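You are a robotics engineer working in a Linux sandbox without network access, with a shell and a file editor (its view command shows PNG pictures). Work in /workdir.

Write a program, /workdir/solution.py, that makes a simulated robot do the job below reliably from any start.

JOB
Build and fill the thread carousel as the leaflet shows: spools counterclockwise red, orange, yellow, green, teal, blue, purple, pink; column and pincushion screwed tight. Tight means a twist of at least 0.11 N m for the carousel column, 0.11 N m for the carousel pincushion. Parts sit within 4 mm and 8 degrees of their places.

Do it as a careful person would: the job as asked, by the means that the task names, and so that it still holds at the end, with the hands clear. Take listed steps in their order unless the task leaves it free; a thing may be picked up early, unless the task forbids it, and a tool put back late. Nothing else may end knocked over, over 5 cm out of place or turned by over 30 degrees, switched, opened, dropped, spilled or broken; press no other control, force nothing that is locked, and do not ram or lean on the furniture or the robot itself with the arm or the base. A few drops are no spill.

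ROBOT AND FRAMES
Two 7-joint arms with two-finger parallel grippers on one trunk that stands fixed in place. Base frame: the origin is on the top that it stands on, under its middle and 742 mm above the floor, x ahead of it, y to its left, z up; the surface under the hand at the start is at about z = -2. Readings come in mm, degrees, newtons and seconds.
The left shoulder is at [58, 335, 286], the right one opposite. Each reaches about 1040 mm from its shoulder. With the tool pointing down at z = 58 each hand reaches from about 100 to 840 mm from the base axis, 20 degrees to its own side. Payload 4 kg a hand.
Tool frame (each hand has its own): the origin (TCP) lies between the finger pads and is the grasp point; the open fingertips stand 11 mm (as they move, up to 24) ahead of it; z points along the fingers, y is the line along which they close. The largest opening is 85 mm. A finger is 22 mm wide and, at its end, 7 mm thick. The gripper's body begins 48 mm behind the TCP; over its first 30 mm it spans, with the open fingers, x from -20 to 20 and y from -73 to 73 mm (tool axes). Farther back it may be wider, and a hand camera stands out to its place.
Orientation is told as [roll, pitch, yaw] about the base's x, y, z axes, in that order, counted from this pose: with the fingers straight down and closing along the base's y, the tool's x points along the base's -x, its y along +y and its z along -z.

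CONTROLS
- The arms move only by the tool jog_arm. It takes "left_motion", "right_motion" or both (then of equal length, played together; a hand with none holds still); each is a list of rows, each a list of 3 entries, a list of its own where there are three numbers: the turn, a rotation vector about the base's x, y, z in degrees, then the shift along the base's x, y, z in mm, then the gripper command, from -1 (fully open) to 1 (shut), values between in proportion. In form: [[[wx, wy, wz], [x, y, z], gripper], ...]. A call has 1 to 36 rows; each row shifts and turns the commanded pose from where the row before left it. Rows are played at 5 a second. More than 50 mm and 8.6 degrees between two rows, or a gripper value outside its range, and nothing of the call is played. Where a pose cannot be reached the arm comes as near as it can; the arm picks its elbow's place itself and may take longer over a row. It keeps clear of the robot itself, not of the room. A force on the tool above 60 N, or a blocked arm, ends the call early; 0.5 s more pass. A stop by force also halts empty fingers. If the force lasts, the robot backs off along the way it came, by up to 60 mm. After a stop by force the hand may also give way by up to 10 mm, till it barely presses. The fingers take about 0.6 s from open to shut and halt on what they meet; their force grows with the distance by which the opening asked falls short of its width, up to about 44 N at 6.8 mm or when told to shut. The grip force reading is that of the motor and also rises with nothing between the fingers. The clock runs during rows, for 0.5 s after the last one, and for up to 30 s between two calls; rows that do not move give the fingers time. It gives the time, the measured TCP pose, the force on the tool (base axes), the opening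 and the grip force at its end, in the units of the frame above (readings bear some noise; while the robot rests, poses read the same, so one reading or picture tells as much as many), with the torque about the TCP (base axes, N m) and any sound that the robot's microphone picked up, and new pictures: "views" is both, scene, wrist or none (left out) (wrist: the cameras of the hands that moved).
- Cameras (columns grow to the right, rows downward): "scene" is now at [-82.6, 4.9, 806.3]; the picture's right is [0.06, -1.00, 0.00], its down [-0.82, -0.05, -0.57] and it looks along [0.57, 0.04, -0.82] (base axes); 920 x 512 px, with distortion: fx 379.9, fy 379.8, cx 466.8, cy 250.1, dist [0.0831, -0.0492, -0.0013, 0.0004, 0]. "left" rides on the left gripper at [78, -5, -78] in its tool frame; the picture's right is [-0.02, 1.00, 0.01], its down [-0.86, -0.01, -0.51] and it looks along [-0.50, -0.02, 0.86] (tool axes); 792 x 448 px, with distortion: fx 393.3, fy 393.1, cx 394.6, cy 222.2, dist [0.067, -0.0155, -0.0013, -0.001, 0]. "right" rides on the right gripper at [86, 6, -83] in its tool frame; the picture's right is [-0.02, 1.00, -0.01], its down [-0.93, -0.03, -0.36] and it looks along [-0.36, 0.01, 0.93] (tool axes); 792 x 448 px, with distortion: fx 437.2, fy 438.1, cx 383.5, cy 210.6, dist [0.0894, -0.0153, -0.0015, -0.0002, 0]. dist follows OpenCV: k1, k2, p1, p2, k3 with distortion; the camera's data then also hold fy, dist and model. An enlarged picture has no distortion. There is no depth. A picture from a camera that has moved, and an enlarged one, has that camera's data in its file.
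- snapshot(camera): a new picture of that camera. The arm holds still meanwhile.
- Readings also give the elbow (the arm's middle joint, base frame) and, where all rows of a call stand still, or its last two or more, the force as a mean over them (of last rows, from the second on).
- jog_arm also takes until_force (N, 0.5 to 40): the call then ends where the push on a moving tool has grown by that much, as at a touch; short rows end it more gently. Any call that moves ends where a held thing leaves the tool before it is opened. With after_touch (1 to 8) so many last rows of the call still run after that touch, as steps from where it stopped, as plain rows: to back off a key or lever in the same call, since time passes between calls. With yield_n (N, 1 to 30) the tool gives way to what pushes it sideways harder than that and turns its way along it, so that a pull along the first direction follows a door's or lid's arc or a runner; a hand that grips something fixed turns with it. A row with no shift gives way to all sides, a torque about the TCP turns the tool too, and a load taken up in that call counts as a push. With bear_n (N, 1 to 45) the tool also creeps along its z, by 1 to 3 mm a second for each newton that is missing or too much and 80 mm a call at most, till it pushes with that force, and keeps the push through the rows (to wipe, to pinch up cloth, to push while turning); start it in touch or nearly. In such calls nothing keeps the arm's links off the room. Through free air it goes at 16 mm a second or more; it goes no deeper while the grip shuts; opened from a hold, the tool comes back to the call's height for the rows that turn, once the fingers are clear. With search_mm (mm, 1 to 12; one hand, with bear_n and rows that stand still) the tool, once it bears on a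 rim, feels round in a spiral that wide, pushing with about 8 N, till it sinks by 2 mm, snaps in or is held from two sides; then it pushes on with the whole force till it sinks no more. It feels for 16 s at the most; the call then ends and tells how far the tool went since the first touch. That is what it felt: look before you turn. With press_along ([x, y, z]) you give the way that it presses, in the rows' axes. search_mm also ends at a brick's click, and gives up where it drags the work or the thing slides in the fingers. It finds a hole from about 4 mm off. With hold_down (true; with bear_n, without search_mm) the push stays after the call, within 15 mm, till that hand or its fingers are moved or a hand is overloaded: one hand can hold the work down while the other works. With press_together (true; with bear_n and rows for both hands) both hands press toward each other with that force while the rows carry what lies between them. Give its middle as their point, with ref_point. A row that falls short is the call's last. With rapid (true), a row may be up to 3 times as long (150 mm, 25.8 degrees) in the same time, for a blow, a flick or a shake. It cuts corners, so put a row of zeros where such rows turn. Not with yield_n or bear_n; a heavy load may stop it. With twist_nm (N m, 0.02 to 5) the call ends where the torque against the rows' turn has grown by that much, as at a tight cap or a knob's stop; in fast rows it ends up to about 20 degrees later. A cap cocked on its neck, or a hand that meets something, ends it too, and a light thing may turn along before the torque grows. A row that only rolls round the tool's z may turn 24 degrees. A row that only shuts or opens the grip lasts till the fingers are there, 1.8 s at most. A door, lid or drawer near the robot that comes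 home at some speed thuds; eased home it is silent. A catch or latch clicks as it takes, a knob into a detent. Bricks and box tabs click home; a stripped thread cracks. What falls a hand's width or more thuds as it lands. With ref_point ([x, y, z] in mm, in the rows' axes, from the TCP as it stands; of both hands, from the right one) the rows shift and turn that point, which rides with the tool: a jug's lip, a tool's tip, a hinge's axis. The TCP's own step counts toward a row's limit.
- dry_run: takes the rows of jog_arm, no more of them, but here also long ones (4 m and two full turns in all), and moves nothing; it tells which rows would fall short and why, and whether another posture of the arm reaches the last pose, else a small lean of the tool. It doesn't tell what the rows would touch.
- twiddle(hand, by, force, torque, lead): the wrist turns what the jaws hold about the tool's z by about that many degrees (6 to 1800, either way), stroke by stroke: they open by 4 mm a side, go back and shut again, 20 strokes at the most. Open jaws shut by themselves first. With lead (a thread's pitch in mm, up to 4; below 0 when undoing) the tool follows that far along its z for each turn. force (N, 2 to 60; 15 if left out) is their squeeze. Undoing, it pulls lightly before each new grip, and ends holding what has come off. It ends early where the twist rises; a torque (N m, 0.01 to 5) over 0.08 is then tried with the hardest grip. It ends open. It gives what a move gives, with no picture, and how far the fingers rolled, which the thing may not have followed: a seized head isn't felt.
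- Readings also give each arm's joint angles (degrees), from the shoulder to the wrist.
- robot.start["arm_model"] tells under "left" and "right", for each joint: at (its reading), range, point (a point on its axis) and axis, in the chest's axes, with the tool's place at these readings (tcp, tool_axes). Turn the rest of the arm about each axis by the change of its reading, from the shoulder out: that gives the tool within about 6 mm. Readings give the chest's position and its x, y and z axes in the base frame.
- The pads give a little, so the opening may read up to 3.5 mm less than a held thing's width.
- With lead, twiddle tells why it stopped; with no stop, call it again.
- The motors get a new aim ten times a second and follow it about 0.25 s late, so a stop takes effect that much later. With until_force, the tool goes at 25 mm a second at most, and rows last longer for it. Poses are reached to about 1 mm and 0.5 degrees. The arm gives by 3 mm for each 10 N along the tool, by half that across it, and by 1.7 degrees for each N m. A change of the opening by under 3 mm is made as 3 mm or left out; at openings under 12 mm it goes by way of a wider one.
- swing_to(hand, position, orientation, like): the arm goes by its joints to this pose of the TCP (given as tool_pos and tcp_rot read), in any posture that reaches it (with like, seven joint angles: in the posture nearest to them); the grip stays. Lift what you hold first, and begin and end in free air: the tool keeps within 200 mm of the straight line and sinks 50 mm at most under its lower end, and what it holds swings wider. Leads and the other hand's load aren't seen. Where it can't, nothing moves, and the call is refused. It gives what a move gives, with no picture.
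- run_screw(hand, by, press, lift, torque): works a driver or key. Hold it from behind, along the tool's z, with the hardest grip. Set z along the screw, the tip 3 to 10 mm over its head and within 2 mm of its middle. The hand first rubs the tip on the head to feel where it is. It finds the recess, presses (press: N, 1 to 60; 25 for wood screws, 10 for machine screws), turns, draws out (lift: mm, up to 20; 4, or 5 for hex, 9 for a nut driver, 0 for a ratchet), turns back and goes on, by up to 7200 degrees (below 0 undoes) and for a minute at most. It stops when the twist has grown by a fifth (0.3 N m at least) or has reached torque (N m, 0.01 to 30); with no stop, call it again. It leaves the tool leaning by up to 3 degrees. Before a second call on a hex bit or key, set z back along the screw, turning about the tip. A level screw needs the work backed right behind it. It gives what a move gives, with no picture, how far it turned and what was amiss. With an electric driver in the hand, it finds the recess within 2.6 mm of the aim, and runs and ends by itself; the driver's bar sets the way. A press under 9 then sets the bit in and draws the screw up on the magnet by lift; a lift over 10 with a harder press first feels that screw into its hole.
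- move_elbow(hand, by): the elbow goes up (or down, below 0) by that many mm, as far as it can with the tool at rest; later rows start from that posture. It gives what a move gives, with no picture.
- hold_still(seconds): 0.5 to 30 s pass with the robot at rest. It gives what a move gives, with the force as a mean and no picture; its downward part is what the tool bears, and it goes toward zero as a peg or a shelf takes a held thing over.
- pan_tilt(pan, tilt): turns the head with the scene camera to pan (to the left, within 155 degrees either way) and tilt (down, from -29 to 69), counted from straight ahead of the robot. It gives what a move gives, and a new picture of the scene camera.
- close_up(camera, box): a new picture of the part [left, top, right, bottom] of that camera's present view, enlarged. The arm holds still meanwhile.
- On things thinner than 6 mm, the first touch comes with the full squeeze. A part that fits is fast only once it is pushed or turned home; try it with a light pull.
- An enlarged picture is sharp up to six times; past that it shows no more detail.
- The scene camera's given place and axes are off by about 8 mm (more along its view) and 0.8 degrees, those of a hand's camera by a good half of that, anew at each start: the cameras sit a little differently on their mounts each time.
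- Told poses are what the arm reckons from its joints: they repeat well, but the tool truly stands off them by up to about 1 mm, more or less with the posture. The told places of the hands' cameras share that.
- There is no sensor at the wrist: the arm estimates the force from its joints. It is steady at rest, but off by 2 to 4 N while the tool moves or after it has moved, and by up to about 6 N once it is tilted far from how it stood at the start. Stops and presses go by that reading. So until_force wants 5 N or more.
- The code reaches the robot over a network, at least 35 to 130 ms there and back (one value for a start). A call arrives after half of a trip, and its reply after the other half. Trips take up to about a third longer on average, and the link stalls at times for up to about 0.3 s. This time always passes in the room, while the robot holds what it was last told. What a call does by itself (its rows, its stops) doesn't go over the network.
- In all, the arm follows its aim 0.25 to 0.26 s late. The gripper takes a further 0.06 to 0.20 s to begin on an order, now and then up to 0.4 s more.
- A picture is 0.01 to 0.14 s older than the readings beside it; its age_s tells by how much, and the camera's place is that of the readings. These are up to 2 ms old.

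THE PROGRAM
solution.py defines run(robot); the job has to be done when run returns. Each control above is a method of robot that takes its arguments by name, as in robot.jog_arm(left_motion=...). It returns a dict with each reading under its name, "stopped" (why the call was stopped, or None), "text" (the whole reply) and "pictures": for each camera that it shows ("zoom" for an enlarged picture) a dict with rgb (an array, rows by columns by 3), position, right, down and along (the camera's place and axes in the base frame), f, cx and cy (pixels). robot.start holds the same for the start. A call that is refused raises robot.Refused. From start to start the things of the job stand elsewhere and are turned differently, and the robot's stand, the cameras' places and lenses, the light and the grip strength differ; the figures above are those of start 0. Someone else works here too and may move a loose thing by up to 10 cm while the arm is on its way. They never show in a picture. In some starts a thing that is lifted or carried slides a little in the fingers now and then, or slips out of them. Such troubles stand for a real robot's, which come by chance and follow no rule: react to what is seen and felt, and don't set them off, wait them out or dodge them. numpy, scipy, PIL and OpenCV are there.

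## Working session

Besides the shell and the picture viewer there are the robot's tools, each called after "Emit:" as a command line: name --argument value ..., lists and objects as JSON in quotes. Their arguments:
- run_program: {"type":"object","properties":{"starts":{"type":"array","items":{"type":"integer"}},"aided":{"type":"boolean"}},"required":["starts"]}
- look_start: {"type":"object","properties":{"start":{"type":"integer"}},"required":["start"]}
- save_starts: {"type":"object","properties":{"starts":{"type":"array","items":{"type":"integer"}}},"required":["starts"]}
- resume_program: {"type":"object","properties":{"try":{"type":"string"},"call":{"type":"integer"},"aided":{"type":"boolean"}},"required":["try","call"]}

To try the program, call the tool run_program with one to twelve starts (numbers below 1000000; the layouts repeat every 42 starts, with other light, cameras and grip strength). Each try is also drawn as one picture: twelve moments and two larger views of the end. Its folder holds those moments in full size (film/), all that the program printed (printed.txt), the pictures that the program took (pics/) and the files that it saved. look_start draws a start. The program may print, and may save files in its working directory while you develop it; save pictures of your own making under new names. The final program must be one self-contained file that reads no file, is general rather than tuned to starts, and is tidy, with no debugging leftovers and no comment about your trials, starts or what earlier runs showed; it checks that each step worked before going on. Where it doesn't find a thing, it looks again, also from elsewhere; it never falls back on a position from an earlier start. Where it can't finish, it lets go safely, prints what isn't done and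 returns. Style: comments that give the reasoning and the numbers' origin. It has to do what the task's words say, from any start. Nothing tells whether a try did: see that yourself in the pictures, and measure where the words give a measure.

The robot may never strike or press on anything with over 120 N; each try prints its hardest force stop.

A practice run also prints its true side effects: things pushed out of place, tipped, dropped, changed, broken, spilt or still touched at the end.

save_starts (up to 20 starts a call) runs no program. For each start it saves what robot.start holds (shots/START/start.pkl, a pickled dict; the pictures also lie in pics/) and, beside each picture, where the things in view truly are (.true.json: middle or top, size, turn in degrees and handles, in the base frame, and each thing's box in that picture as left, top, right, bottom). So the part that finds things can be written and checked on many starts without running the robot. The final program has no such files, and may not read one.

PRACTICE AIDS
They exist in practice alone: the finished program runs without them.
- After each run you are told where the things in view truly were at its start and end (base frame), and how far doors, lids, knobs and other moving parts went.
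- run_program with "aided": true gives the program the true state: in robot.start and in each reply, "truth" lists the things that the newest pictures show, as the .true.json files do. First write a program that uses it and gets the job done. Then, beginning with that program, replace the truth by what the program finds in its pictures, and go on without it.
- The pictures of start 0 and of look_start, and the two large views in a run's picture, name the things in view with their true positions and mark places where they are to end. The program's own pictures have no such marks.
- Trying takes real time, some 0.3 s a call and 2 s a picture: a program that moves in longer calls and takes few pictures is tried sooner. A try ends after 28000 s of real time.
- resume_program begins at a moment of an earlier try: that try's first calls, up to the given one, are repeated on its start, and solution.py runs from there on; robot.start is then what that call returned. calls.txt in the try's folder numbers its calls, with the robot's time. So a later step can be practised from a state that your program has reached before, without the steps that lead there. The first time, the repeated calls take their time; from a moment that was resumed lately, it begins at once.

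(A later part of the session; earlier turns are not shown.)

```bash
cd /workdir && cat src/70_job.py src/75_handle.py
```

```text
# ---------------------------------------------------------------- the job

# The leaflet's steps: the part, its colour, the part that it goes on, and where its foot sits on that.
STEPS = ([(RING, None, BASE, UP * 20), (LARGE, None, BASE, UP * 32)]
         + [(SPOOL, colour, LARGE, level(45 * i) * 68 + UP * 8) for i, colour in enumerate(COLOURS)]
         + [(COLUMN, None, BASE, UP * 63), (SMALL, None, COLUMN, UP * 50)]
         + [(BOBBIN, None, SMALL, level(b) * 44 + UP * 8) for b in (0, 120, 240)]
         + [(THIMBLE, None, SMALL, level(b) * 44 + UP * 8) for b in (60, 180, 300)]
         + [(COLLAR, None, COLUMN, UP * 78), (CUSHION, None, COLUMN, UP * 94)])


class Worker:
    """Moves the arms over the bench, and keeps what is known of it up to date."""

    def __init__(self, robot):
        self.robot = robot
        self.arms = [Arm(robot, "left"), Arm(robot, "right")]
        self.head = Camera(robot, "scene")
        self.bench = None
        self.active = None

    def travel(self, arm, target):
        """One arm works at a time; the other waits beside the mat, out of the head's view."""
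        if self.active is not arm:
            self.park()
            self.active = arm
        arm.move(*plan_route(arm, target, self.bench))

    def park(self):
        if self.active:
            self.active.move(*plan_route(self.active, self.active.home, self.bench))
            self.active.unwind()
            self.active = None

    def nearer_arm(self, point):
        return min(self.arms, key=lambda arm: norm(point - arm.shoulder))

    def look(self, arm, points, distance, twist=0.0, sideways=0.0):
        self.travel(arm, plan_view(arm, points.mean(0), distance, twist, sideways, self.bench))
        arm.raise_elbow()
        return arm.shoot(points)

    def get_ready(self):
        """Finds base, mat and easel, and works out how the three cameras truly sit."""
        for arm in self.arms:
            arm.move(arm.aim.shifted(UP * max(arm.home.p[2] - arm.aim.p[2], 0)), arm.home)
            arm.unwind()
            log(arm.side, arm.joints) #DEV
        for pan in (0, 20, -20):
            self.head.told = camera_pose(self.robot.pan_tilt(pan=pan, tilt=55)["pictures"]["scene"])
            wide = self.head.shoot(corners([[100, -500, 0], [740, 560, 0]]) @ turn(UP * pan).T)
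            base = find_large(wide, BASE, MAT_THICKNESS)
            if base.score > 0.4:
                break
        else:
            raise Trouble("the base is not in view")
        base = Part(BASE, Pose(base.pose.p))
        self.bench = Bench(*find_furniture(wide, base.pose.p[2]), base)
        discs = [Part(shape, find_large(wide, shape, base.pose.p[2]).pose) for shape in (LARGE, SMALL)]
        closer = [self.head.shoot(ball(part.middle, part.shape.reach + 15)) for part in [base] + discs]
        seen = [(picture, relocate([picture], part, 8, 20)) for picture, part in zip(closer, [base] + discs)]
        sightings = []
        for arm in self.arms:
            before = base.pose
            self.calibrate_hand(arm, base)
            for disc, sighting in zip(discs, seen[1:]):
                disc.pose = disc.pose.shifted(base.pose.p - before.p)
                if self.nearer_arm(disc.middle) is arm:
                    fit = relocate([self.look(arm, ball(disc.middle, disc.shape.reach + 25), 280)], disc, 25, 8)
                    log(disc, fit.score, sighting[1].score, fit.pose.p) #DEV
                    if min(fit.score, sighting[1].score) > 0.35:
                        sightings.append((*sighting, fit.pose))
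        # The head's camera is set right by the large parts, where the hands have seen them.
        self.head.error, _, miss = calibrate([(*seen[0], base.pose)] + sightings, Pose(), 0.01)
        log("head", self.head.error.p, miss) #DEV
        wide.eye = wide.told @ self.head.error
        self.bench = Bench(*find_furniture(wide, base.pose.p[2]), base)

    def calibrate_hand(self, arm, base):
        """The base, seen from six sides, gives both its own place and the camera's error."""
        views = [(-90, 250, 0), (-30, 230, -0.45), (0, 320, 0), (0, 230, 0), (30, 230, 0.45), (90, 250, 0)]
        for _ in range(3):
            pictures = [self.look(arm, ball(base.pose.out(UP * 25), 95), distance, twist, sideways)
                        for twist, distance, sideways in views]
            fits = [relocate([picture], base, 35, 25) for picture in pictures]
            error, place = arm.camera.error, base.pose
            for _ in range(2):
                good = [(picture, fit, place) for picture, fit in zip(pictures, fits) if fit.score > 0.4]
                if len(good) < 5:
                    break
                error, shift, miss = calibrate(good, error, 50.0)
                place = place.shifted(shift)
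                fits = [refine([picture], BASE, place, 1.0, 0.3, 0.5) for picture in pictures]
            else:
                log(arm.side, error.p, place.p, miss) #DEV
                if miss < 0.4:
                    arm.camera.error, base.pose = error, place
                    return
            fit = relocate([self.look(arm, ball(base.middle, 200), 380)], base, 120, 10)
            base.pose = Pose(fit.pose.p) if fit.score > 0.4 else base.pose
        raise Trouble(f"the {arm.side} camera's views of the base do not agree")

    def survey(self):
        """Finds all loose parts, in the head's pictures and in those of a hand from the other side."""
        bench = self.bench
        wanted = [step[0] for step in STEPS[len(bench.built) - 1:]]
        bench.loose = None
        self.park()
        pictures = [self.head.shoot(cell) for cell in bench.cells()]
        wide = self.head.shoot(np.vstack(bench.cells()))
        for twist in (0, 70, -70):
            for cell in bench.cells():
                arm = self.nearer_arm(cell.mean(0))
                if arm.opening < WIDEST - 5:
                    arm.jaws(WIDEST)
                pictures.append(self.look(arm, cell, 310, twist - bearing(cell.mean(0) - arm.shoulder)))
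            discs = [find_large(wide, shape, bench.mat.pose.p[2], pictures) for shape in wanted if shape.period]
            found = [Part(fit.shape, fit.pose) for fit in discs if fit.score > 0.3]
            found += find_parts(pictures, [shape for shape in wanted if not shape.period], bench, bench.built + found)
            if len(found) == len(wanted):
                break
        bench.loose = found
        name_colours(pictures, bench)
        for part in found:
            bench.orient(part)
        log("survey", len(found), "/", len(wanted), "; ".join(f"{p} {p.middle.round()} t{p.pose.tilt:.0f} e{evidence(p.fit):.1f}" for p in found if hasattr(p, 'fit') and (p.pose.tilt > 3 or evidence(p.fit) < 1)), "margin", min([(round(p.margin, 2), p.colour) for p in found if p.colour], default=0)) #DEV
        keep_all("survey", [wide] + pictures, bench) #DEV


class Handler(Worker):
    """Takes parts up, whatever way they lie."""

    def inspect(self, arm, part):
        """A close look at a part and its neighbours: anything may have been moved since the survey."""
        bench, shape = self.bench, part.shape
        plain = part.pose.tilt < 3 and bench.off_mat(part.middle) < -shape.radius / 2
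        pictures = [self.look(arm, ball(part.middle, shape.reach + 40), 170 + shape.reach, twist, sideways)
                    for twist, sideways in ([(0, 0)] if plain else [(-30, -0.3), (30, 0.3)])]
        others, picture = bench.besides(part) + [bench.mat], pictures[-1]
        fit = locate(pictures[::-1], shape, [part.pose], 10, 1.0, others=others, tilt=10.0, height=2.0)
        if not shape.period:
            fit = settle(picture, pictures, shape, fit.pose, bench, others)
            if not plain or evidence(fit) < 1.0:
                anew = identify(picture, picture.project(part.middle), pictures, [shape], bench, others)
                fit = max(fit, anew, key=evidence)
        log(f"inspect {part} {fit.score:.2f} moved {fit.pose.out(shape.middle) - part.middle} tilt {fit.pose.tilt:.0f}", level=2) #DEV
        keep_all(f"inspect {part}", pictures, bench, fit=(shape.name, fit.pose.p, fit.pose.R)) #DEV
        # A like part nearby is not this one.
        if evidence(fit) < 0.5 or norm(fit.pose.out(shape.middle) - part.middle) > 15:
            raise Trouble(f"the {part} is not where it was")
        part.pose = fit.pose
        bench.orient(part)

    def choose(self, parts):
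        """Of these parts and both arms, the pair with the cheapest grasp, or None."""
        pairs = [(grasp[0] + 1.5 * (arm is not self.active) + norm(part.middle - arm.shoulder) / 150, arm, part)
                 for part in parts for arm in self.arms
                 if (grasp := plan_grasp(arm, part, self.bench, self.bench.besides(part)))]
        return min(pairs, key=lambda pair: pair[0])[1:] if pairs else None

    def pick(self, arm, part):
        """Takes the part and lifts it. Tells whether it is held along its axis."""
        bench, shape = self.bench, part.shape
        self.inspect(arm, part)
        grasp = plan_grasp(arm, part, bench, bench.besides(part))
        if not grasp:
            raise Trouble(f"there is no room to take the {part}")
        cost, tool, opening = grasp
        arm.jaws(opening)
        back = tip_reach(opening) - tool.into(part.skin)[:, 2].min() + 14
        self.travel(arm, tool.shifted(-back * tool.axis))
        # A last look, from just above it.
        picture = arm.shoot(ball(part.middle, shape.reach + 12))
        fit = locate([picture], shape, [part.pose], 8, 0.8, others=bench.besides(part), tilt=1.0, height=0.3)
        moved = fit.pose.out(shape.middle) - part.middle
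        log(f"pick {part} {arm.side} cost {cost:.1f} open {opening} score {fit.score:.2f} moved {moved}", level=2) #DEV
        keep_all(f"pick {part}", [picture], bench, fit=(shape.name, fit.pose.p, fit.pose.R)) #DEV
        if fit.score < 0.25 or norm(moved) > 4:
            raise Trouble(f"the {part} is not where it was")
        tool, part.pose = tool.shifted(moved), part.pose.shifted(moved)
        if not arm.feel(tool):
            arm.move(arm.aim.shifted(-back * tool.axis))
            raise Trouble(f"the fingers met something on the way to the {part}")
        arm.jaws(0)
        log(f"   grip {arm.opening} at {arm.tool.p - tool.p} F {arm.force}", level=2) #DEV
        # The pads give, so the opening reads up to 3.5 mm under the width.
        if not -5.5 < arm.opening - HOLDS[shape][0] < 3:
            arm.jaws(opening)
            arm.move(arm.aim.shifted(-back * tool.axis))
            raise Trouble(f"the fingers did not close on the {part}")
        arm.load, arm.held = part, arm.tool.inverse() @ part.pose
        arm.move(arm.aim.shifted(UP * 18), stride=8.0)
        return cost < 10

    def gauge(self, arm):
        """Sees how the part sits in the fingers, where it may have slid or swung."""
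        part = arm.load
        picture = arm.shoot(ball(part.middle, part.shape.reach + 8))
        # The pads hold it in their middle.
        centred = part.pose.shifted(-arm.tool.R[:, 1] * arm.tool.into(part.middle)[1])
        guesses = [centred.turned(arm.tool.R[:, 1] * swung, part.middle).shifted(UP * slid)
                   for swung in (0, -6, 6, -14, 14) for slid in (0, -3, 3, -7, -12)]
        fit = locate([picture], part.shape, guesses, 6, 0.7, 4, tilt=8.0, height=4.0)
        held = arm.tool.inverse() @ fit.pose
        log(f"   gauge {fit.score:.2f} foot {held.p} change {held.p - arm.held.p} lean {swing(-UP, held.axis)[:2]}", level=2) #DEV
        keep_all(f"gauge {part}", [picture], self.bench, fit=(part.shape.name, fit.pose.p, fit.pose.R), tool=(arm.tool.p, arm.tool.R)) #DEV
        if fit.score > 0.25:
            arm.held, part.pose = held, fit.pose

    def let_go(self, arm, opening):
        """Opens the fingers and draws them back until they are clear of the part."""
        part, arm.load = arm.load, None
        arm.jaws(opening)
        back = tip_reach(opening) - arm.tool.into(part.skin)[:, 2].min() + 16
        arm.move(arm.aim.shifted(-back * arm.aim.axis), stride=12.0)

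    def put_down(self, arm, next_arms):
        self.gauge(arm)
        rest = plan_rest(arm, self.bench, next_arms)
        if not rest:
            raise Trouble(f"there is no room on the mat for the {arm.load}")
        tool, opening = rest
        log(f"put down {arm.load} at {(tool @ arm.held).p} tilt {(tool @ arm.held).tilt:.0f} tool {tool.axis}") #DEV
        self.travel(arm, tool.shifted(UP * 16))
        arm.feel(tool)
        log(f"   at {arm.tool.p - tool.p} F {arm.force} joints {arm.joints}", level=2) #DEV
        self.let_go(arm, opening)

    def make_room(self, part):
        """Moves the nearest neighbour that can be taken away from this part."""
        for other in sorted(set(self.bench.loose) - {part}, key=lambda other: part.distance(other.skin).min())[:3]:
            if chosen := self.choose([other]):
                self.pick(*chosen)
                return self.put_down(chosen[0], self.arms)
        raise Trouble(f"the {part} is hemmed in")
```

```bash
cd /workdir && cat src/80_build.py devlib.py tail_full.py tail_x.py dev.py sh.py
```

```text
class Builder(Handler):
    """Puts the carousel together."""

    @property
    def deck(self):
        """The topmost large part of the carousel. It shows best where the axis and the pins are."""
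        return [part for part in self.bench.built if part.shape.radius > 30][-1]

    def seat(self, index):
        """The pose in which this step's part belongs."""
        _, _, host, offset = STEPS[index]
        return next(part for part in self.bench.built if part.shape is host).pose @ Pose(offset)

    def sight(self, pictures, span=10):
        """Finds the carousel anew: it may have been shifted, and its turntables spin."""
        bench, deck = self.bench, self.deck
        # The deck is fitted as one body with all that stands on it and with the spindle.
        whole = [part for part in bench.built if part is deck or not part.shape.period and (
            deck.pose.into(part.pose.p)[2] > 0 or norm(deck.pose.into(part.pose.p)[:2]) < 10)]
        shape = deck.shape.carrying([(part.shape, deck.pose.into(part.pose.p)) for part in whole if part is not deck])
        priors = dict(others=bench.besides(*whole), tilt=0.7, height=1.0)
        before = Pose(deck.pose.p + UP * (bench.mat.pose.p[2] - bench.built[0].pose.p[2]),
                      turn(UP * bearing(deck.pose.R[:, 0])))
        fit = locate(pictures, shape, [before], span, 1.0, **priors)
        if shape.period and fit.pin_score < 0.3:
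            log(f"   pins {fit.pin_score:.2f}", level=2) #DEV
            yaws = np.arange(-shape.period / 2, shape.period / 2, 1.5)
            spun = locate(pictures, shape, [fit.pose.spun(yaw) for yaw in yaws], 2, 1.0, **priors)
            if spun.pin_score > max(0.2, 1.4 * fit.pin_score):
                fit.pose = self.count_pins(pictures, spun.pose, whole, priors["others"])
        log(f"   sight {deck} {fit.score:.2f} pins {fit.pin_score:.2f} shift {fit.pose.p - deck.pose.p} spin {wrap(bearing(fit.pose.R[:, 0]) - bearing(deck.pose.R[:, 0])):.1f} tilt {fit.pose.tilt:.1f}", level=2) #DEV
        keep_all("sight", pictures, bench, fit=(deck.shape.name, fit.pose.p, fit.pose.R)) #DEV
        if fit.score < 0.25:
            raise Trouble("the carousel is not where it was")
        shift, motion = fit.pose.p - deck.pose.p, fit.pose @ deck.pose.inverse()
        for part in bench.built:
            part.pose = motion @ part.pose if part in whole else part.pose.shifted(shift)

    def count_pins(self, pictures, pose, whole, others):
        """A turntable that spun may have gone on by whole pins: the least such turn with fewest loads amiss."""
        def amiss(pose):
            fits = [refine(pictures, part.shape, pose @ self.deck.pose.inverse() @ part.pose, 1.0, 1.0, 0.5, others)
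                    for part in whole]
            return sum(fit.length > 60 and fit.score < 0.25 for fit in fits)
        yaws = sorted(wrap(np.arange(0, 360, self.deck.shape.period)), key=abs)
        return min(map(pose.spun, yaws), key=amiss)

    def plan_mount(self, arm, shape, seat, held):
        """The tool pose that seats a part held like this, and the opening for letting go, or None."""
        others, width = self.bench.besides(arm.load), HOLDS[shape][0]
        best, most = None, -np.inf
        for yaw, play in itertools.product(range(0, 360, 10), (5, 3.5)):
            tool = Pose(seat.p, turn(UP * yaw)) @ held.inverse()
            ease = min(arm.ease(tool), arm.ease(tool.shifted(UP * (self.entry(shape) + 15))))
            if ease > 0:
                boxes = arm.boxes(width + 2 * play)
                free = clearance(tool, boxes, others, min(7.0, self.bench.room(tool, boxes)))
                merit = free + play + 2 * min(ease, 1.5) - arm.strain(tool) / 2
                if free > 1 and merit > most:
                    best, most = (tool, width + 2 * play), merit
        return best

    @staticmethod
    def entry(shape):
        """How far over its seat a part's foot meets the tip of its pin."""
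        return {RING: 55, LARGE: 43, SPOOL: 32, COLUMN: 12, SMALL: 56,
                BOBBIN: 17, THIMBLE: 16, COLLAR: 28, CUSHION: 12}[shape]

    def slip_on(self, arm, index):
        """Lowers the held part over its pin. Gives the opening for letting go."""
        part, shape = arm.load, arm.load.shape
        entry = self.entry(shape)
        for attempt in range(4):
            plan = self.plan_mount(arm, shape, self.seat(index), arm.held)
            if not plan:
                raise Trouble(f"the {arm.side} hand cannot seat the {part}")
            tool, opening = plan
            if shape.period:
                self.travel(arm, tool.shifted(UP * (entry + 12)))
            else:
                # Held a little aside, the part leaves the pin in view. One camera sees both, so its errors cancel.
                self.travel(arm, tool.shifted(UP * (entry + 15) - tool.R[:, 0] * (shape.radius + 2)))
                self.sight([arm.shoot(ball(self.deck.middle, self.deck.shape.radius))])
            self.gauge(arm)
            upright = part.pose.turned(swing(part.pose.axis, UP), part.pose.p)
            tool = Pose(self.seat(index).p, upright.R) @ arm.held.inverse()
            self.travel(arm, tool.shifted(UP * (entry + 9)))
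            arm.trim(tool.shifted(UP * (entry + 3)))
            log(f"   over {arm.tool.p - tool.p} F {arm.force}", level=2) #DEV
            # A screwed part stops where its thread begins.
            end = tool.p[2] + THREAD * (shape in SCREWED)
            arm.feel(arm.aim.shifted(UP * (end - arm.tool.p[2])), slow=7.0)
            log(f"   down {arm.tool.p - tool.p} F {arm.force}", level=2) #DEV
            # Feeling round for the hole would drag a turntable along, so a pin gets a second look first.
            if arm.tool.p[2] - end > 3 and (attempt or not STEPS[index][2].period):
                arm.play([arm.aim] * 3, bear_n=8, search_mm=3)
                arm.feel(arm.aim.shifted(UP * (end - arm.tool.p[2])))
                log(f"SEARCH {part} {arm.tool.p - tool.p}") #DEV
            if arm.tool.p[2] - end < 3:
                return opening
            log(f"JAM {part} {arm.tool.p[2] - end:.1f}") #DEV
            arm.move(arm.aim.shifted(UP * (tool.p[2] + entry + 10 - arm.tool.p[2])), stride=8.0)
        raise Trouble(f"the {part} does not go on")

    def is_seated(self, arm, part, index, twists=(None, 60, -60)):
        """Looks at the seat, from where the hand is (twist None) and if need be from elsewhere."""
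        points = np.vstack([ball(self.deck.middle, self.deck.shape.radius),
                            ball(self.seat(index).out(part.shape.middle), part.shape.reach)])
        for twist in twists:
            picture = arm.shoot(points) if twist is None else self.look(arm, points, 230, twist)
            if not part.shape.period:
                self.sight([picture])
            seat = self.seat(index)
            fit = locate([picture], part.shape, [Pose(seat.p, turn(UP * bearing(part.pose.R[:, 0])))], 3, 0.8,
                         others=self.bench.built, tilt=5.0, height=2.0)
            log(f"   seated {fit.score:.2f} off {fit.pose.p - seat.p} tilt {fit.pose.tilt:.1f}", level=2) #DEV
            keep_all("seated", [picture], self.bench, fit=(part.shape.name, fit.pose.p, fit.pose.R)) #DEV
            if fit.score > 0.3 and norm(fit.pose.p - seat.p) < 3.5 and fit.pose.tilt < 6:
                part.pose = seat.spun(bearing(fit.pose.R[:, 0] @ seat.R))
                return True
        return False

    def fetch(self, index):
        """Gets a part for this step into a hand that can seat it, setting it up or passing it on as need be."""
        shape, colour, _, _ = STEPS[index]
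        _, spot, depth = HOLDS[shape]
        held = Pose(UP * (spot - depth + tip_reach(HOLDS[shape][0])), DOWN)
        able = [arm for arm in self.arms if self.plan_mount(arm, shape, self.seat(index), held)]
        for _ in range(8):
            parts = [part for part in self.bench.loose if (part.shape, part.colour) == (shape, colour)]
            if not parts or not able:
                raise Trouble(f"no {colour or 'such'} {shape.name} is in view and in reach")
            chosen = self.choose(parts)
            if not chosen:
                self.make_room(parts[0])
                continue
            arm, part = chosen
            if shape.period:
                # A turntable in the hand hides the spindle, so the hand looks at that first.
                points = ball(self.deck.middle, self.deck.shape.reach)
                self.sight([self.look(arm, points, 260, twist) for twist in (-70, 70)])
            if self.pick(arm, part) and arm in able:
                return arm
            self.put_down(arm, able)
        raise Trouble(f"the {shape.name} would not stand up")

    def clear_round_base(self):
        """What would be left under the large turntable's rim, or close beside it, is moved out first."""
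        for part in list(self.bench.loose):
            apart = norm((part.middle - self.bench.built[0].pose.p)[:2])
            if apart < LARGE.radius + max(part.shape.radius + 6, 32) and part.shape is not LARGE:
                if not self.choose([part]):
                    self.make_room(part)
                if chosen := self.choose([part]):
                    self.pick(*chosen)
                    self.put_down(chosen[0], self.arms)

    def screw(self, arm):
        """Turns the part down its thread, and tries how tight it is."""
        part = arm.load
        for _ in range(3):
            rolled = arm.twiddle(360 * (THREAD / PITCH + 2))
            # One trial is off by about 0.05 N m; each also tightens by 0.03.
            twists = [arm.twist() for _ in range(2)]
            if np.mean(twists) > TIGHT + 0.05:
                return
        raise Trouble(f"the {part} does not come tight")

    def do_step(self, index):
        if STEPS[index][0] is LARGE:
            self.clear_round_base()
        arm = self.fetch(index)
        part = self.in_hand = arm.load
        opening = self.slip_on(arm, index)
        if part.shape in SCREWED:
            checkpoint(self, "screw") #DEV
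            self.screw(arm)
        self.let_go(arm, opening)
        if not self.is_seated(arm, part, index):
            raise Trouble(f"the {part} is not on its seat")
        self.tick_off(part)

    def tick_off(self, part):
        self.bench.loose.remove(part)
        self.bench.built.append(part)
        self.in_hand = None

    def take_stock(self, index):
        """After trouble nothing is taken for granted: frees the hand, and finds the carousel and all parts anew."""
        bench, arm = self.bench, self.active
        if arm:
            arm.go(arm.tool.shifted(UP * 60), stride=10.0)
        self.park()
        wide = self.head.shoot(ball(self.deck.middle, 220))
        part, self.in_hand = self.in_hand, None
        near = self.nearer_arm(self.deck.middle)
        hidden = part and part.shape.period and not (arm and arm.load) and self.is_seated(near, part, index, [0])
        if not hidden:
            self.sight([wide], 130)
        if arm and arm.load:
            self.travel(arm, arm.home)
            self.put_down(arm, self.arms)
        elif part and (hidden or part.shape not in SCREWED and self.is_seated(near, part, index, [0])):
            return self.tick_off(part)
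        self.survey()

    def build(self):
        failures = 0
        self.survey()
        while len(self.bench.built) <= len(STEPS):
            try:
                if failures:
                    self.take_stock(len(self.bench.built) - 1)
                checkpoint(self, len(self.bench.built) - 1) #DEV
                self.do_step(len(self.bench.built) - 1)
                failures = 0
            except (Trouble, self.robot.Refused) as trouble:
                log("TROUBLE", trouble, level=0) #DEV
                checkpoint(self, "trouble") #DEV
                failures += 1
                if failures > 3:
                    raise


SCREWED = (COLUMN, CUSHION)
THREAD = 5.5  # mm of the stud's 12 that hold; the rest is a plain lead-in

import pickle,time,traceback,os
np.set_printoptions(precision=1,suppress=True,linewidth=170)
_LOGF=open('log.txt','w');_PICF=open('pics.pkl','wb')
class Proxy:
    def __init__(s,r): s.r=r;s.truth=None;s.n=0;s.t=0;s.start=r.start;s.Refused=r.Refused
    def __getattr__(s,k):
        f=getattr(s.r,k)
        def g(**a):
            s.n+=1;out=f(**a);s.t=out.get('time',s.t)
            odd=[l[:150] for l in out['text'].split('\n') if not l.startswith(('left_','right_','chest','head','time','left joints','right joints','fingers r','strokes'))]
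            if odd and k not in('close_up','pan_tilt'): log('   !',k,*odd,level=2)
            if 'truth' in out:
                s.truth=out['truth']
            return out
        return g
PX=None
def log(*a,level=1):
    print(f'[{PX.n} {PX.t:.0f}s]',*a,file=_LOGF,flush=True)
    if level<=SHOW: print(f'[{PX.n}]',*a)
SHOW=0
def keep_all(tag,pics,bench,**k):
    st=[(p.shape.name,p.pose.p,p.pose.R,p.colour) for p in [bench.mat,bench.easel]+bench.parts]
    pickle.dump(dict(tag=tag,n=PX.n,truth=PX.truth,nbuilt=len(bench.built),state=st,pics=[dict(tag=tag,png=cv2.imencode('.png',p.rgb)[1],cov=cv2.imencode('.png',p.covered)[1],f=p.f,centre=p.centre,told=(p.told.p,p.told.R),eye=(p.eye.p,p.eye.R)) for p in pics],**k),_PICF);_PICF.flush()
SHAPES={s.name:s for s in(BASE,RING,LARGE,SPOOL,COLUMN,SMALL,BOBBIN,THIMBLE,COLLAR,CUSHION,MAT,EASEL)}
class _P(pickle.Pickler):
    def persistent_id(s,o):
        if isinstance(o,Proxy): return 'robot'
        if isinstance(o,(Shape,Wire)): return o.name
        if isinstance(o,type) and globals().get(o.__name__) is o and o.__name__!='Rotation': return '#'+o.__name__
class _U(pickle.Unpickler):
    def persistent_load(s,k): return PX if k=='robot' else globals()[k[1:]] if k[0]=='#' else SHAPES[k]
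def checkpoint(job,name):
    log('checkpoint',name,level=2)
    with open(f'state_{PX.n}.pkl','wb') as f:_P(f).dump(job)
def restore(path):
    PX.n=int(path.split('_')[-1][:-4]);return _U(open(path,'rb')).load()
def run(robot):
    global PX
    cv2.setNumThreads(1)
    PX=Proxy(robot)
    job=Builder(PX)
    try:
        job.get_ready();job.build();job.park();log('DONE',level=0)
    except BaseException: log(traceback.format_exc(),level=1);log(traceback.format_exc().split('\n')[-2],level=0)
def run(robot):
    global PX
    PX=Proxy(robot)
    job=restore('/workdir/runs/012_start7/state_319.pkl')
    arm=job.active;part=arm.load;left=job.arms[0]
    seat=job.seat(10);T0=time.time()
    def st(t,pic=True):
        tr=[(t['centre'][:2],t['yaw']) for t in arm.reply['truth'] if t['name'] in('carousel base',)]
        log(t,'%.0f'%(time.time()-T0),'foot',part.pose.p-seat,'F',arm.force,'T',np.round(arm.torque[2]*100),'j7',arm.joints[6],tr,[l for l in arm.reply['text'].split('\n') if not l.startswith(('left','right','chest','head','time'))])
        if pic: keep_all(t,[left.shoot(ball(seat+UP*8,15))],job.bench)
    def roll(deg,step=15,lead=0,**k):
        n=int(np.ceil(abs(deg)/step));a=arm.aim
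        return arm.play([a.turned(a.axis*deg*i/n,a.p).shifted(a.axis*lead*deg*i/n/360) for i in range(1,n+1)],**k)
    try:
        PX.n=339
        for a in job.arms: a.read(robot.start);a.aim=a.tool
        arm.grip=1-2*38/85
        t=time.time();PX.hold_still(seconds=2);log('still',time.time()-t)
        roll(-60,views='scene');st('begin');arm.jaws(0);roll(-48,4);st('loosened',False)
        t1=arm.torque[2];arm.jaws(36);log('undo held',round(t1-arm.torque[2],2))
        for i in range(22):
            arm.jaws(0);t0=arm.torque[2];y0=lean_and_yaw(arm.tool.R)[1]
            roll(6,2,**(dict(bear_n=20) if i>=14 else {}));t1=arm.torque[2];y1=lean_and_yaw(arm.tool.R)[1]
            tx=[l for l in arm.reply['text'].split('\n') if not l.startswith(('left','right','chest','head','time'))]
            arm.jaws(34);y2=lean_and_yaw(arm.tool.R)[1]
            log(-42+6*i,'held %.2f rise %.2f turned %.1f sprang %.1f'%(t1-arm.torque[2],t1-t0,y0-y1,y1-y2),arm.reply['truth'][0]['yaw'],tx)
            if i%7==0: st('pic')
    except BaseException: log(traceback.format_exc()[-700:],level=0)
import glob,pickle,time,sys
import numpy as np
np.set_printoptions(precision=2,suppress=True,linewidth=170)
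for _f in sorted(glob.glob('/workdir/src/[0-8]*.py')):
    exec(compile(open(_f).read(),_f,'exec'))
def draw(pic,items,up=1,im=None,col=(0,255,0)):
    if im is None: im=cv2.resize(pic.rgb,None,fx=up,fy=up,interpolation=cv2.INTER_CUBIC)
    for sh,pose in items:
        o,px,n,w=trace(pic,sh,pose,6/up)
        for u in px: cv2.circle(im,tuple(np.round(((u+.5)*up-.5)*16).astype(int).tolist()),12,col,-1,cv2.LINE_AA,4)
    return im
def crop(pic,im,sh,pose,size=380,k=1.15):
    up=im.shape[0]/pic.rgb.shape[0]
    m=pose.out(sh.middle);c=(pic.project(m)+.5)*up;r=sh.reach*pic.scale(m)*up*k;s=size/2/r
    if s<.8: im=cv2.GaussianBlur(im,(0,0),.35/s)
    return cv2.warpAffine(im,np.array([[s,0,size/2-c[0]*s],[0,s,size/2-c[1]*s]]),(size,size),flags=cv2.INTER_CUBIC)
def label(im,t):
    im=np.ascontiguousarray(im)
    for k,l in enumerate(t.split('\n')):
        cv2.putText(im,l,(3,13+14*k),0,.42,(0,0,0),3);cv2.putText(im,l,(3,13+14*k),0,.42,(255,255,255),1)
    return im
def sheet(ims,cols,out='/workdir/pics/m.png'):
    h=max(i.shape[0] for i in ims);w=max(i.shape[1] for i in ims)
    M=np.zeros((h*((len(ims)+cols-1)//cols),w*cols,3),np.uint8)
    for k,i in enumerate(ims): M[k//cols*h:k//cols*h+i.shape[0],k%cols*w:k%cols*w+i.shape[1]]=i
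    cv2.imwrite(out,M[...,::-1])
def pic_of(l):
    p=Picture(dict(rgb=cv2.imdecode(l['png'],1),f=l['f'],cx=l['centre'][0],cy=l['centre'][1],position=l['told'][0],right=l['told'][1][:,0],down=l['told'][1][:,1],along=l['told'][1][:,2]))
    p.eye=Pose(*l['eye']);p.covered=cv2.imdecode(l['cov'],0);p.tag=l['tag'];p.l=l;return p
def load(f):
    D=pickle.load(open(f,'rb'));D['pics']=[pic_of(l) for l in D['log']];return D
def loadsv(s):
    D=load(f'/workdir/data/sv{s}.pkl')
    try:
        for p,e in zip(D['pics'],pickle.load(open(f'/workdir/data/eyes{s}.pkl','rb'))):p.eye=Pose(*e)
    except FileNotFoundError: pass
    return D
def views(pics,sh,pose,size=250,k=1.5):
    return [crop(p,draw(p,[(sh,pose)],4),sh,pose,size,k) for p in pics if p.shows(p.project(pose.out(sh.middle)[None])).all()]
SHAPES={s.name:s for s in(BASE,RING,LARGE,SPOOL,COLUMN,SMALL,BOBBIN,THIMBLE,COLLAR,CUSHION,MAT,EASEL)}
def recs(run):
    f=open(glob.glob(f'/workdir/runs/{run}*/pics.pkl')[0],'rb');out=[]
    while 1:
        try: out.append(pickle.load(f))
        except Exception: return out
def bench_of(r):
    P=[Part(SHAPES[n],Pose(p,R),c) for n,p,R,c in r['state']];b=Bench(P[0],P[1],P[2]);b.built=P[2:2+r['nbuilt']];b.loose=P[2+r['nbuilt']:];return b
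def show(run,ns,cols=2,scale=1.0,over=True):
    ims=[]
    for r in recs(run):
        if r['n'] in ns:
            for l in r['pics']:
                p=pic_of(l)
                items=[(SHAPES[r['fit'][0]],Pose(*r['fit'][1:]))] if 'fit' in r else [(q.shape,q.pose) for q in bench_of(r).parts]
                im=draw(p,items if over else [],1)
                ims.append(label(cv2.resize(im,None,fx=scale,fy=scale,interpolation=cv2.INTER_AREA),f"{r['n']} {r['tag']}"))
    sheet(ims,cols)
import sys
exec(open('/workdir/dev.py').read())
a=sys.argv
show(a[1],[int(x) for x in a[2].split(',')],int(a[3]) if len(a)>3 else 2,float(a[4]) if len(a)>4 else 1,len(a)<=5)
```

```bash
cd /workdir && ls runs | tail -12; ls runs/019_start1 | grep -v state_ | head -20; ls runs/019_start1/film; du -sh runs; df -h . | tail -1; for s in 0 1 3 6 11 17; do echo == $s; grep -B4 "met something" runs/019_start$s/log.txt | cut -c1-170 | head -12; done
```

```text
013_start7
014_start7
015_start7
016_start7
017_start7
018_start7
019_start0
019_start1
019_start11
019_start17
019_start3
019_start6
calls.txt
film
film.png
log.txt
pics
pics.pkl
printed.txt
solution.py
00_0s.png
01_36s.png
02_79s.png
03_167s.png
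04_236s.png
05_347s.png
06_481s.png
07_660s.png
08_911s.png
09_1139s.png
10_1334s.png
11_1568s.png
1.9G	runs
/dev/vda        252G  3.6G   78G   5% /
== 0
[241 417s] put down blue spool at [549.6 181.1  11.7] tilt 10 tool [ 0.2  0.7 -0.6]
[243 426s]    at [ 0.8  1.2 -0.2] F [ 1.  -3.9  1.7] joints [  71.5   75.4   60.5   81.3  -12.3   60.4 -100.2]
[249 440s] inspect blue spool 0.77 moved [-1.4 -4.  -2.4] tilt 0
[252 444s] pick blue spool left cost 0.0 open 45 score 0.71 moved [-0.   0.2  0. ]
[254 448s] TROUBLE the fingers met something on the way to the blue spool
--
[279 477s] survey 13 / 13 collar [ 637. -365.   11.] t30 e1.1; bobbin [ 595. -217.   15.] t0 e0.9 margin (np.float64(-0.05), 'purple')
[279 477s] checkpoint 7
[282 499s] inspect blue spool 0.70 moved [ 0.1 -0.4  0.1] tilt 0
[285 501s] pick blue spool left cost 0.0 open 45 score 0.71 moved [-0.1 -0.1  0. ]
[287 506s] TROUBLE the fingers met something on the way to the blue spool
--
== 1
[349 636s]    seated 0.50 off [0.2 0.2 0.8] tilt 0.1
[349 636s] checkpoint 10
[352 644s] inspect column 0.48 moved [ 0.1 -0.  -0.1] tilt 0
[355 647s] pick column right cost 0.0 open 40 score 0.51 moved [-0.1 -0.1 -0. ]
[357 654s] TROUBLE the fingers met something on the way to the column
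--
[382 684s] survey 10 / 10 bobbin [609. -60.   9.] t0 e0.9; bobbin [ 565. -120.    9.] t0 e0.9 margin 0
[382 684s] checkpoint 10
[384 701s] inspect column 0.49 moved [ 0.1  0.3 -0.1] tilt 0
[387 704s] pick column right cost 0.0 open 40 score 0.50 moved [-0.4 -0.  -0. ]
[389 711s] TROUBLE the fingers met something on the way to the column
--
== 3
[318 541s]    seated 0.58 off [-0.1 -0.2  0.3] tilt 0.2
[318 541s] checkpoint 10
[321 550s] inspect column 0.47 moved [-0.5 -0.3 -0.2] tilt 0
[324 553s] pick column right cost 0.0 open 40 score 0.52 moved [ 0.2 -0.1 -0. ]
[326 560s] TROUBLE the fingers met something on the way to the column
--
[351 591s] survey 10 / 10 bobbin [ 569. -259.   12.] t0 e0.9; bobbin [345. -12.   8.] t41 e0.7 margin 0
[351 591s] checkpoint 10
[353 603s] inspect column 0.46 moved [-0.5 -0.1 -0.2] tilt 0
[356 606s] pick column right cost 0.0 open 40 score 0.51 moved [-0.  -0.3 -0. ]
[358 613s] TROUBLE the fingers met something on the way to the column
--
== 6
[286 475s]    seated 0.61 off [0.1 0.3 0.3] tilt 0.1
[286 475s] checkpoint 10
[289 484s] inspect column 0.49 moved [ 0.5 -0.1  0.3] tilt 0
[292 487s] pick column right cost 0.0 open 40 score 0.55 moved [-0.2 -0.2 -0. ]
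[294 494s] TROUBLE the fingers met something on the way to the column
--
[319 524s] survey 10 / 10 bobbin [ 491. -180.   11.] t0 e0.9 margin 0
[319 524s] checkpoint 10
[321 542s] inspect column 0.49 moved [-0.3 -0.5  0.1] tilt 0
[324 545s] pick column right cost 0.0 open 40 score 0.54 moved [ 0.3 -0.3 -0. ]
[326 552s] TROUBLE the fingers met something on the way to the column
--
== 11
== 17
[188 300s] put down red spool at [451.1  38.4  10.1] tilt 0 tool [-0.  0. -1.]
[190 303s]    at [-1.3  1.2  0.5] F [ 0.1 -1.3  2.1] joints [46.8 46.7  6.3 86.4 -6.7 47.2  3.1]
[194 307s] inspect red spool 0.74 moved [-0.2  0.2 -0.8] tilt 0
[197 310s] pick red spool right cost 0.0 open 45 score 0.74 moved [ 0.2 -0.3  0.1]
[199 314s] TROUBLE the fingers met something on the way to the red spool
--
[252 392s] survey 18 / 18 bobbin [ 584. -346.   16.] t0 e1.0 margin (np.float64(0.04), 'orange')
[252 392s] checkpoint 2
[254 410s] inspect red spool 0.70 moved [ 0.2  0.6 -0. ] tilt 0
[257 414s] pick red spool right cost 0.2 open 45 score 0.72 moved [-0.3 -0.4  0.1]
[259 418s] TROUBLE the fingers met something on the way to the red spool
--
```

```bash
cd /workdir && sed -n 292,295p runs/019_start6/calls.txt | cut -c1-900; grep -c . runs/019_start6/calls.txt; grep -n "column" runs/019_start6/log.txt | cut -c1-150 | head -20; grep "   grip" runs/019_start6/log.txt | cut -c1-120 | head -30
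```

```text
292 486.9 s close_up
293 492.2 s jog_arm
294 493.8 s jog_arm
295 496.2 s jog_arm
388
14:[62 133s] inspect column 0.50 moved [-0.2 -0.4  0.1] tilt 0
15:[65 135s] pick column right cost 0.0 open 40 score 0.58 moved [ 0.2 -0.1 -0. ]
18:[69 144s] put down column at [ 590.2 -244.2    4.9] tilt 0 tool [ 0. -0. -1.]
125:[289 484s] inspect column 0.49 moved [ 0.5 -0.1  0.3] tilt 0
126:[292 487s] pick column right cost 0.0 open 40 score 0.55 moved [-0.2 -0.2 -0. ]
127:[294 494s] TROUBLE the fingers met something on the way to the column
132:[321 542s] inspect column 0.49 moved [-0.3 -0.5  0.1] tilt 0
133:[324 545s] pick column right cost 0.0 open 40 score 0.54 moved [ 0.3 -0.3 -0. ]
134:[326 552s] TROUBLE the fingers met something on the way to the column
139:[352 596s] inspect column 0.50 moved [-0.3 -0.5  0. ] tilt 0
140:[355 599s] pick column right cost 0.0 open 40 score 0.53 moved [ 0.2 -0.1 -0. ]
141:[357 606s] TROUBLE the fingers met something on the way to the column
146:[383 654s] inspect column 0.50 moved [ 0.2 -0.4  0. ] tilt 0
147:[386 657s] pick column right cost 0.0 open 40 score 0.55 moved [-0.3 -0.3 -0. ]
148:[388 664s] TROUBLE the fingers met something on the way to the column
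164:<run_path>.Trouble: the fingers met something on the way to the column
166:[388 664s] <run_path>.Trouble: the fingers met something on the way to the column
[67 142s]    grip 25.9 at [1.5 0.8 2.4] F [-1.  -1.3  3.7]
[82 167s]    grip 33.6 at [-0.1  1.   0.1] F [-0.3 -0.5 -0.3]
[101 194s]    grip 20.4 at [-0.4  0.4  0.5] F [ 0.4 -0.4  1.7]
[118 228s]    grip 35.5 at [ 0.2  1.3 -0.2] F [ 1.6 -1.5  0.5]
[137 262s]    grip 30.4 at [0.6 0.5 0.2] F [0.7 0.5 1.1]
[156 286s]    grip 29.5 at [-0.1  0.3  0.9] F [ 0.9 -0.1  0.7]
[177 316s]    grip 29.5 at [0.2 1.1 0.5] F [1.4 0.5 0.4]
[196 343s]    grip 29.5 at [1.1 0.5 0.4] F [0.7 0.7 1.2]
[217 375s]    grip 29.5 at [0.6 0.5 0.2] F [ 1.9  0.4 -0.4]
[236 402s]    grip 29.5 at [0.8 0.6 0.2] F [0.4 1.1 0.7]
[255 429s]    grip 30.0 at [ 0.4  0.9 -0.1] F [1.2 1.1 0.4]
[274 458s]    grip 30.8 at [0.7 0.7 0.2] F [-1.   1.1  1. ]
```

View /workdir/runs/019_start1/film.png

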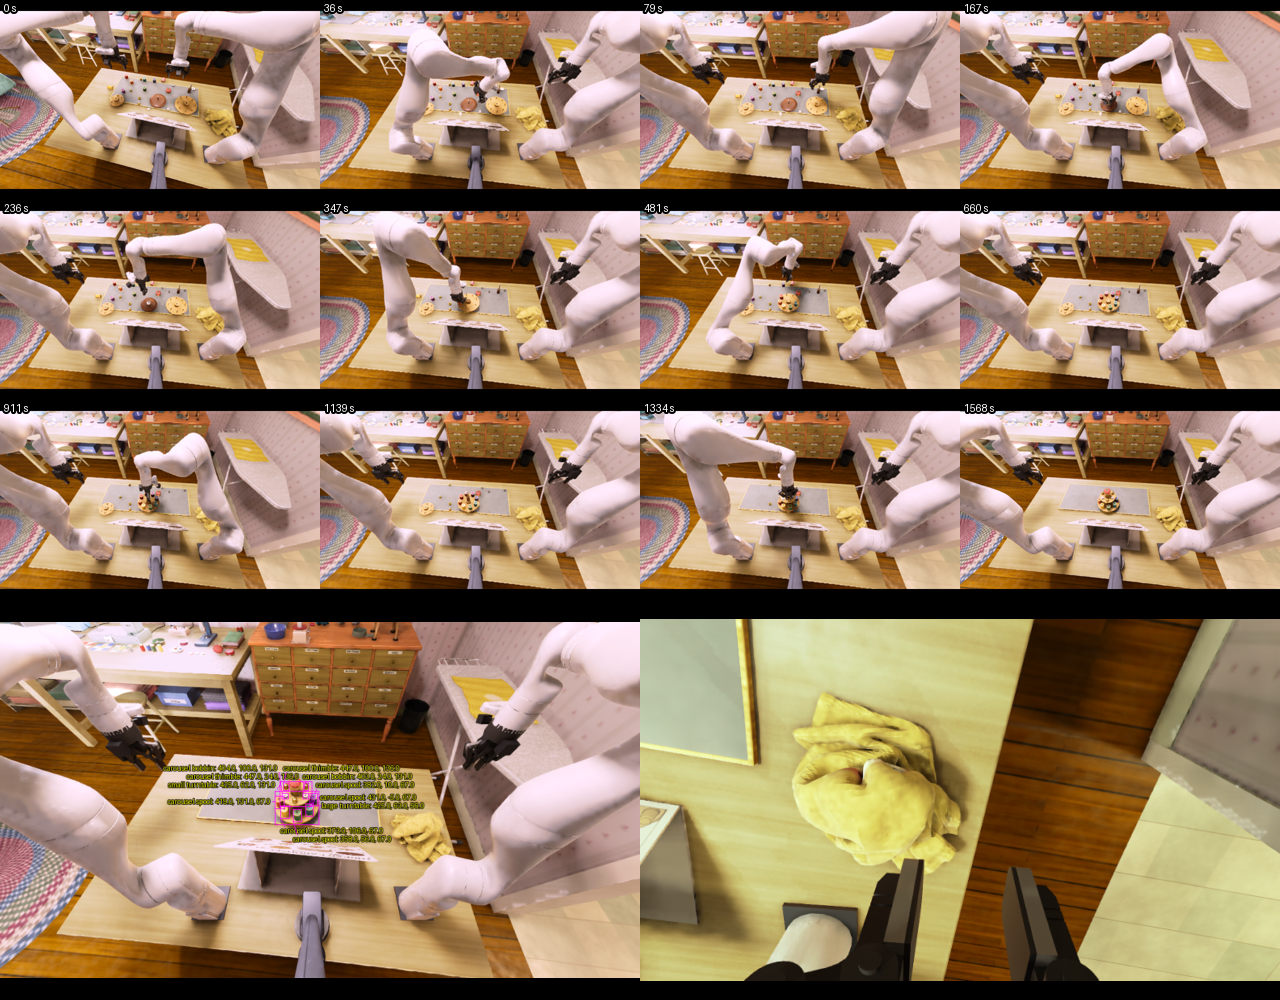

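```bash
cd /workdir && for s in 0 1 11; do echo == $s; grep -E "twiddle|twist|did not get|at its end" runs/019_start$s/log.txt | cut -c1-260 | head -24; done; grep -B6 "did not get" runs/019_start1/log.txt | cut -c1-200 | head -9
```

```text
== 0
[524 969s]    twiddle 930.0 None at [406.5 -18.8 135.2]
[525 1035s]    ! twiddle stopped: the twist at the wrist rose to the torque asked for
[525 1035s]    twiddle 1610.0 the twist at the wrist rose to the torque asked for at [406.  -19.2 133.9]
[529 1039s]    twist 0.41
[533 1044s]    twist 0.46
[537 1053s]    ! jog_arm right hand out of reach, approached as far as the arm can: row 20 (row 20: joint 6, 7 at its end (1 is at the shoulder); short by 6.0 mm and 3.0 degre
[537 1053s] TROUBLE the right hand did not get to [ 400. -500.  300.]
[538 1054s]    ! jog_arm right hand out of reach, approached as far as the arm can: row 3 (row 3: joint 6, 7 at its end (1 is at the shoulder); short by 8.0 mm and 0.0 degrees
[539 1055s]    ! jog_arm right hand out of reach, approached as far as the arm can: row 1 (row 1: joint 6, 7 at its end (1 is at the shoulder); short by 4.0 mm and 3.0 degrees
[539 1055s] TROUBLE the right hand did not get to [ 400. -500.  300.]
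[540 1056s]    ! jog_arm right hand out of reach, approached as far as the arm can: row 3 (row 3: joint 6, 7 at its end (1 is at the shoulder); short by 8.0 mm and 0.0 degrees
[541 1056s]    ! jog_arm right hand out of reach, approached as far as the arm can: row 1 (row 1: joint 6, 7 at its end (1 is at the shoulder); short by 4.0 mm and 3.0 degrees
[541 1056s] TROUBLE the right hand did not get to [ 400. -500.  300.]
[542 1058s]    ! jog_arm right hand out of reach, approached as far as the arm can: row 3 (row 3: joint 6, 7 at its end (1 is at the shoulder); short by 8.0 mm and 0.0 degrees
[543 1058s]    ! jog_arm right hand out of reach, approached as far as the arm can: row 1 (row 1: joint 6, 7 at its end (1 is at the shoulder); short by 4.0 mm and 3.0 degrees
[543 1058s] TROUBLE the right hand did not get to [ 400. -500.  300.]
    raise Trouble(f"the {self.side} hand did not get to {targets[-1].p.round()}")
<run_path>.Trouble: the right hand did not get to [ 400. -500.  300.]
[543 1058s] <run_path>.Trouble: the right hand did not get to [ 400. -500.  300.]
== 1
[430 844s]    twiddle 920.0 None at [425.1  61.9 128.3]
[431 911s]    ! twiddle stopped: the twist at the wrist rose to the torque asked for
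[431 911s]    twiddle 1602.0 the twist at the wrist rose to the torque asked for at [425.4  61.7 126.7]
[435 916s]    twist 0.23
[439 921s]    twist 0.21
[521 1086s] TROUBLE the left hand did not get to [418.  41. 223.]
[740 1490s]    twiddle 930.0 None at [425.6  61.  187.2]
[741 1545s]    ! twiddle stopped: the twist at the wrist rose to the torque asked for
[741 1545s]    twiddle 1431.0 the twist at the wrist rose to the torque asked for at [425.2  61.9 186.1]
[745 1550s]    twist 0.77
[749 1556s]    twist 0.63
== 11
[322 591s]    twiddle 920.0 None at [506.4  35.1 125.5]
[323 656s]    ! twiddle stopped: the twist at the wrist rose to the torque asked for
[323 656s]    twiddle 1525.0 the twist at the wrist rose to the torque asked for at [506.1  36.  123.6]
[327 661s]    twist 0.30
[331 666s]    twist 0.30
[493 1032s] pick small turntable left cost 1.6 open 50 score 0.48 moved [-0.2  0.1  0.2]
[495 1036s] TROUBLE the fingers met something on the way to the small turntable
[495 1036s] checkpoint trouble
[498 1041s]    sight large turntable 0.52 pins 0.53 shift [ 1.6  0.8 -2. ] spin 0.3 tilt 0.2
[519 1064s] survey 9 / 9 bobbin [ 565. -120.    9.] t0 e0.9; bobbin [609. -60.   9.] t0 e0.8 margin 0
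[519 1064s] checkpoint 11
[521 1086s] TROUBLE the left hand did not get to [418.  41. 223.]
```

```bash
cd /workdir && for s in 0 1 3 6 11 17; do echo == $s; grep -B4 -E "JAM|SEARCH" runs/019_start$s/log.txt | grep -vE "^--" | cut -c1-150 | head -20; done
```

```text
== 0
[516 896s]    gauge 0.49 foot [-1.5 -0.2 59.7] change [-1.9 -0.2  1.4] lean [ 0.5 -0.5]
[520 900s]    over [ 0.3  0.2 15.1] F [-0.6 -1.7 -1.8]
[521 902s]    down [ 0.1 -0.1  8.7] F [-3.1 -3.   5. ]
[522 904s]    ! jog_arm the right tool went since the first touch: [-1.3, -1.1, -6.6] stopped in row 3 (right hand): it sank and bears again, or is he
[523 905s] SEARCH column [-1.4 -1.2  5.7]
== 1
[158 313s]    gauge 0.54 foot [ 0.5 -0.2 38.7] change [ 0.7  0.4 -1.6] lean [-0.1  0.1]
[162 317s]    over [ 0.4 -0.5 34.6] F [-0.2  0.  -0.1]
[163 320s]    ! jog_arm stopped in row 8 (left hand): the force on the tool changed by as much as was asked; the commanded pose now lies on the row's 
[163 320s]    down [ 0.2  0.3 28.3] F [ 1.5  1.2 -0.8]
[163 320s] JAM orange spool 28.3
[171 326s]    over [ 0.2 -0.2 33.9] F [ 1.   0.1 -0.7]
[172 328s]    ! jog_arm stopped in row 8 (left hand): the force on the tool changed by as much as was asked; the commanded pose now lies on the row's 
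[172 328s]    down [ 1.1  0.4 27.9] F [-0.2 -0.4 -1.8]
[173 347s]    ! jog_arm the left tool went since the first touch: [-0.3, 1.3, -0.4]
[174 348s] SEARCH orange spool [ 1.4  1.4 -0.4]
[222 429s]    gauge 0.62 foot [ 0.6  0.4 38.4] change [ 1.   0.4 -1.5] lean [-0.1  0.1]
[226 433s]    over [ 1.1 -0.1 34.8] F [ 0.8  0.3 -0.5]
[227 436s]    ! jog_arm stopped in row 9 (left hand): the force on the tool changed by as much as was asked; the commanded pose now lies on the row's 
[227 436s]    down [ 0.4  0.5 27.9] F [ 0.9  0.5 -1.6]
[227 436s] JAM green spool 27.9
[599 1228s]    gauge 0.65 foot [ 0.7 -0.  25. ] change [ 1.7 -0.3 -2.1] lean [0.  0.2]
[603 1232s]    over [-0.2 -0.5 19.8] F [ 0.7 -0.5 -2.9]
[604 1234s]    ! jog_arm stopped in row 8 (left hand): the force on the tool changed by as much as was asked; the commanded pose now lies on the row's
[604 1234s]    down [ 0.3 -0.4 13.6] F [ 0.2 -0.1 -2.3]
[604 1234s] JAM bobbin 13.6
== 3
== 6
== 11
[88 174s]    ! jog_arm stopped in row 11 (right hand): the force on the tool changed by as much as was asked; the commanded pose now lies on the row's
[88 174s]    down [-1.5 -1.3 38.5] F [-2.2 -3.   2.4]
[89 178s]    ! jog_arm the right tool went since the first touch: [-0.5, -0.8, -7.4] stopped in row 3 (right hand): it sank and bears again, or is hel
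[90 179s]    ! jog_arm stopped in row 4 (right hand): the force on the tool changed by as much as was asked; the commanded pose now lies on the row's 
[90 179s] SEARCH bearing ring [-1.7 -2.1 30.7]
[90 179s] JAM bearing ring 30.7
[269 457s]    gauge 0.69 foot [ 0.6 -0.1 39.9] change [ 0.6 -0.8 -0.3] lean [0.3 0.4]
[273 461s]    over [ 0.5  0.  35.1] F [-0.6 -0.3  0.4]
[274 463s]    ! jog_arm stopped in row 9 (left hand): the force on the tool changed by as much as was asked; the commanded pose now lies on the row's 
[274 463s]    down [ 1.3  0.3 27.5] F [ 1.4  0.8 -2.6]
[274 463s] JAM purple spool 27.5
== 17
```

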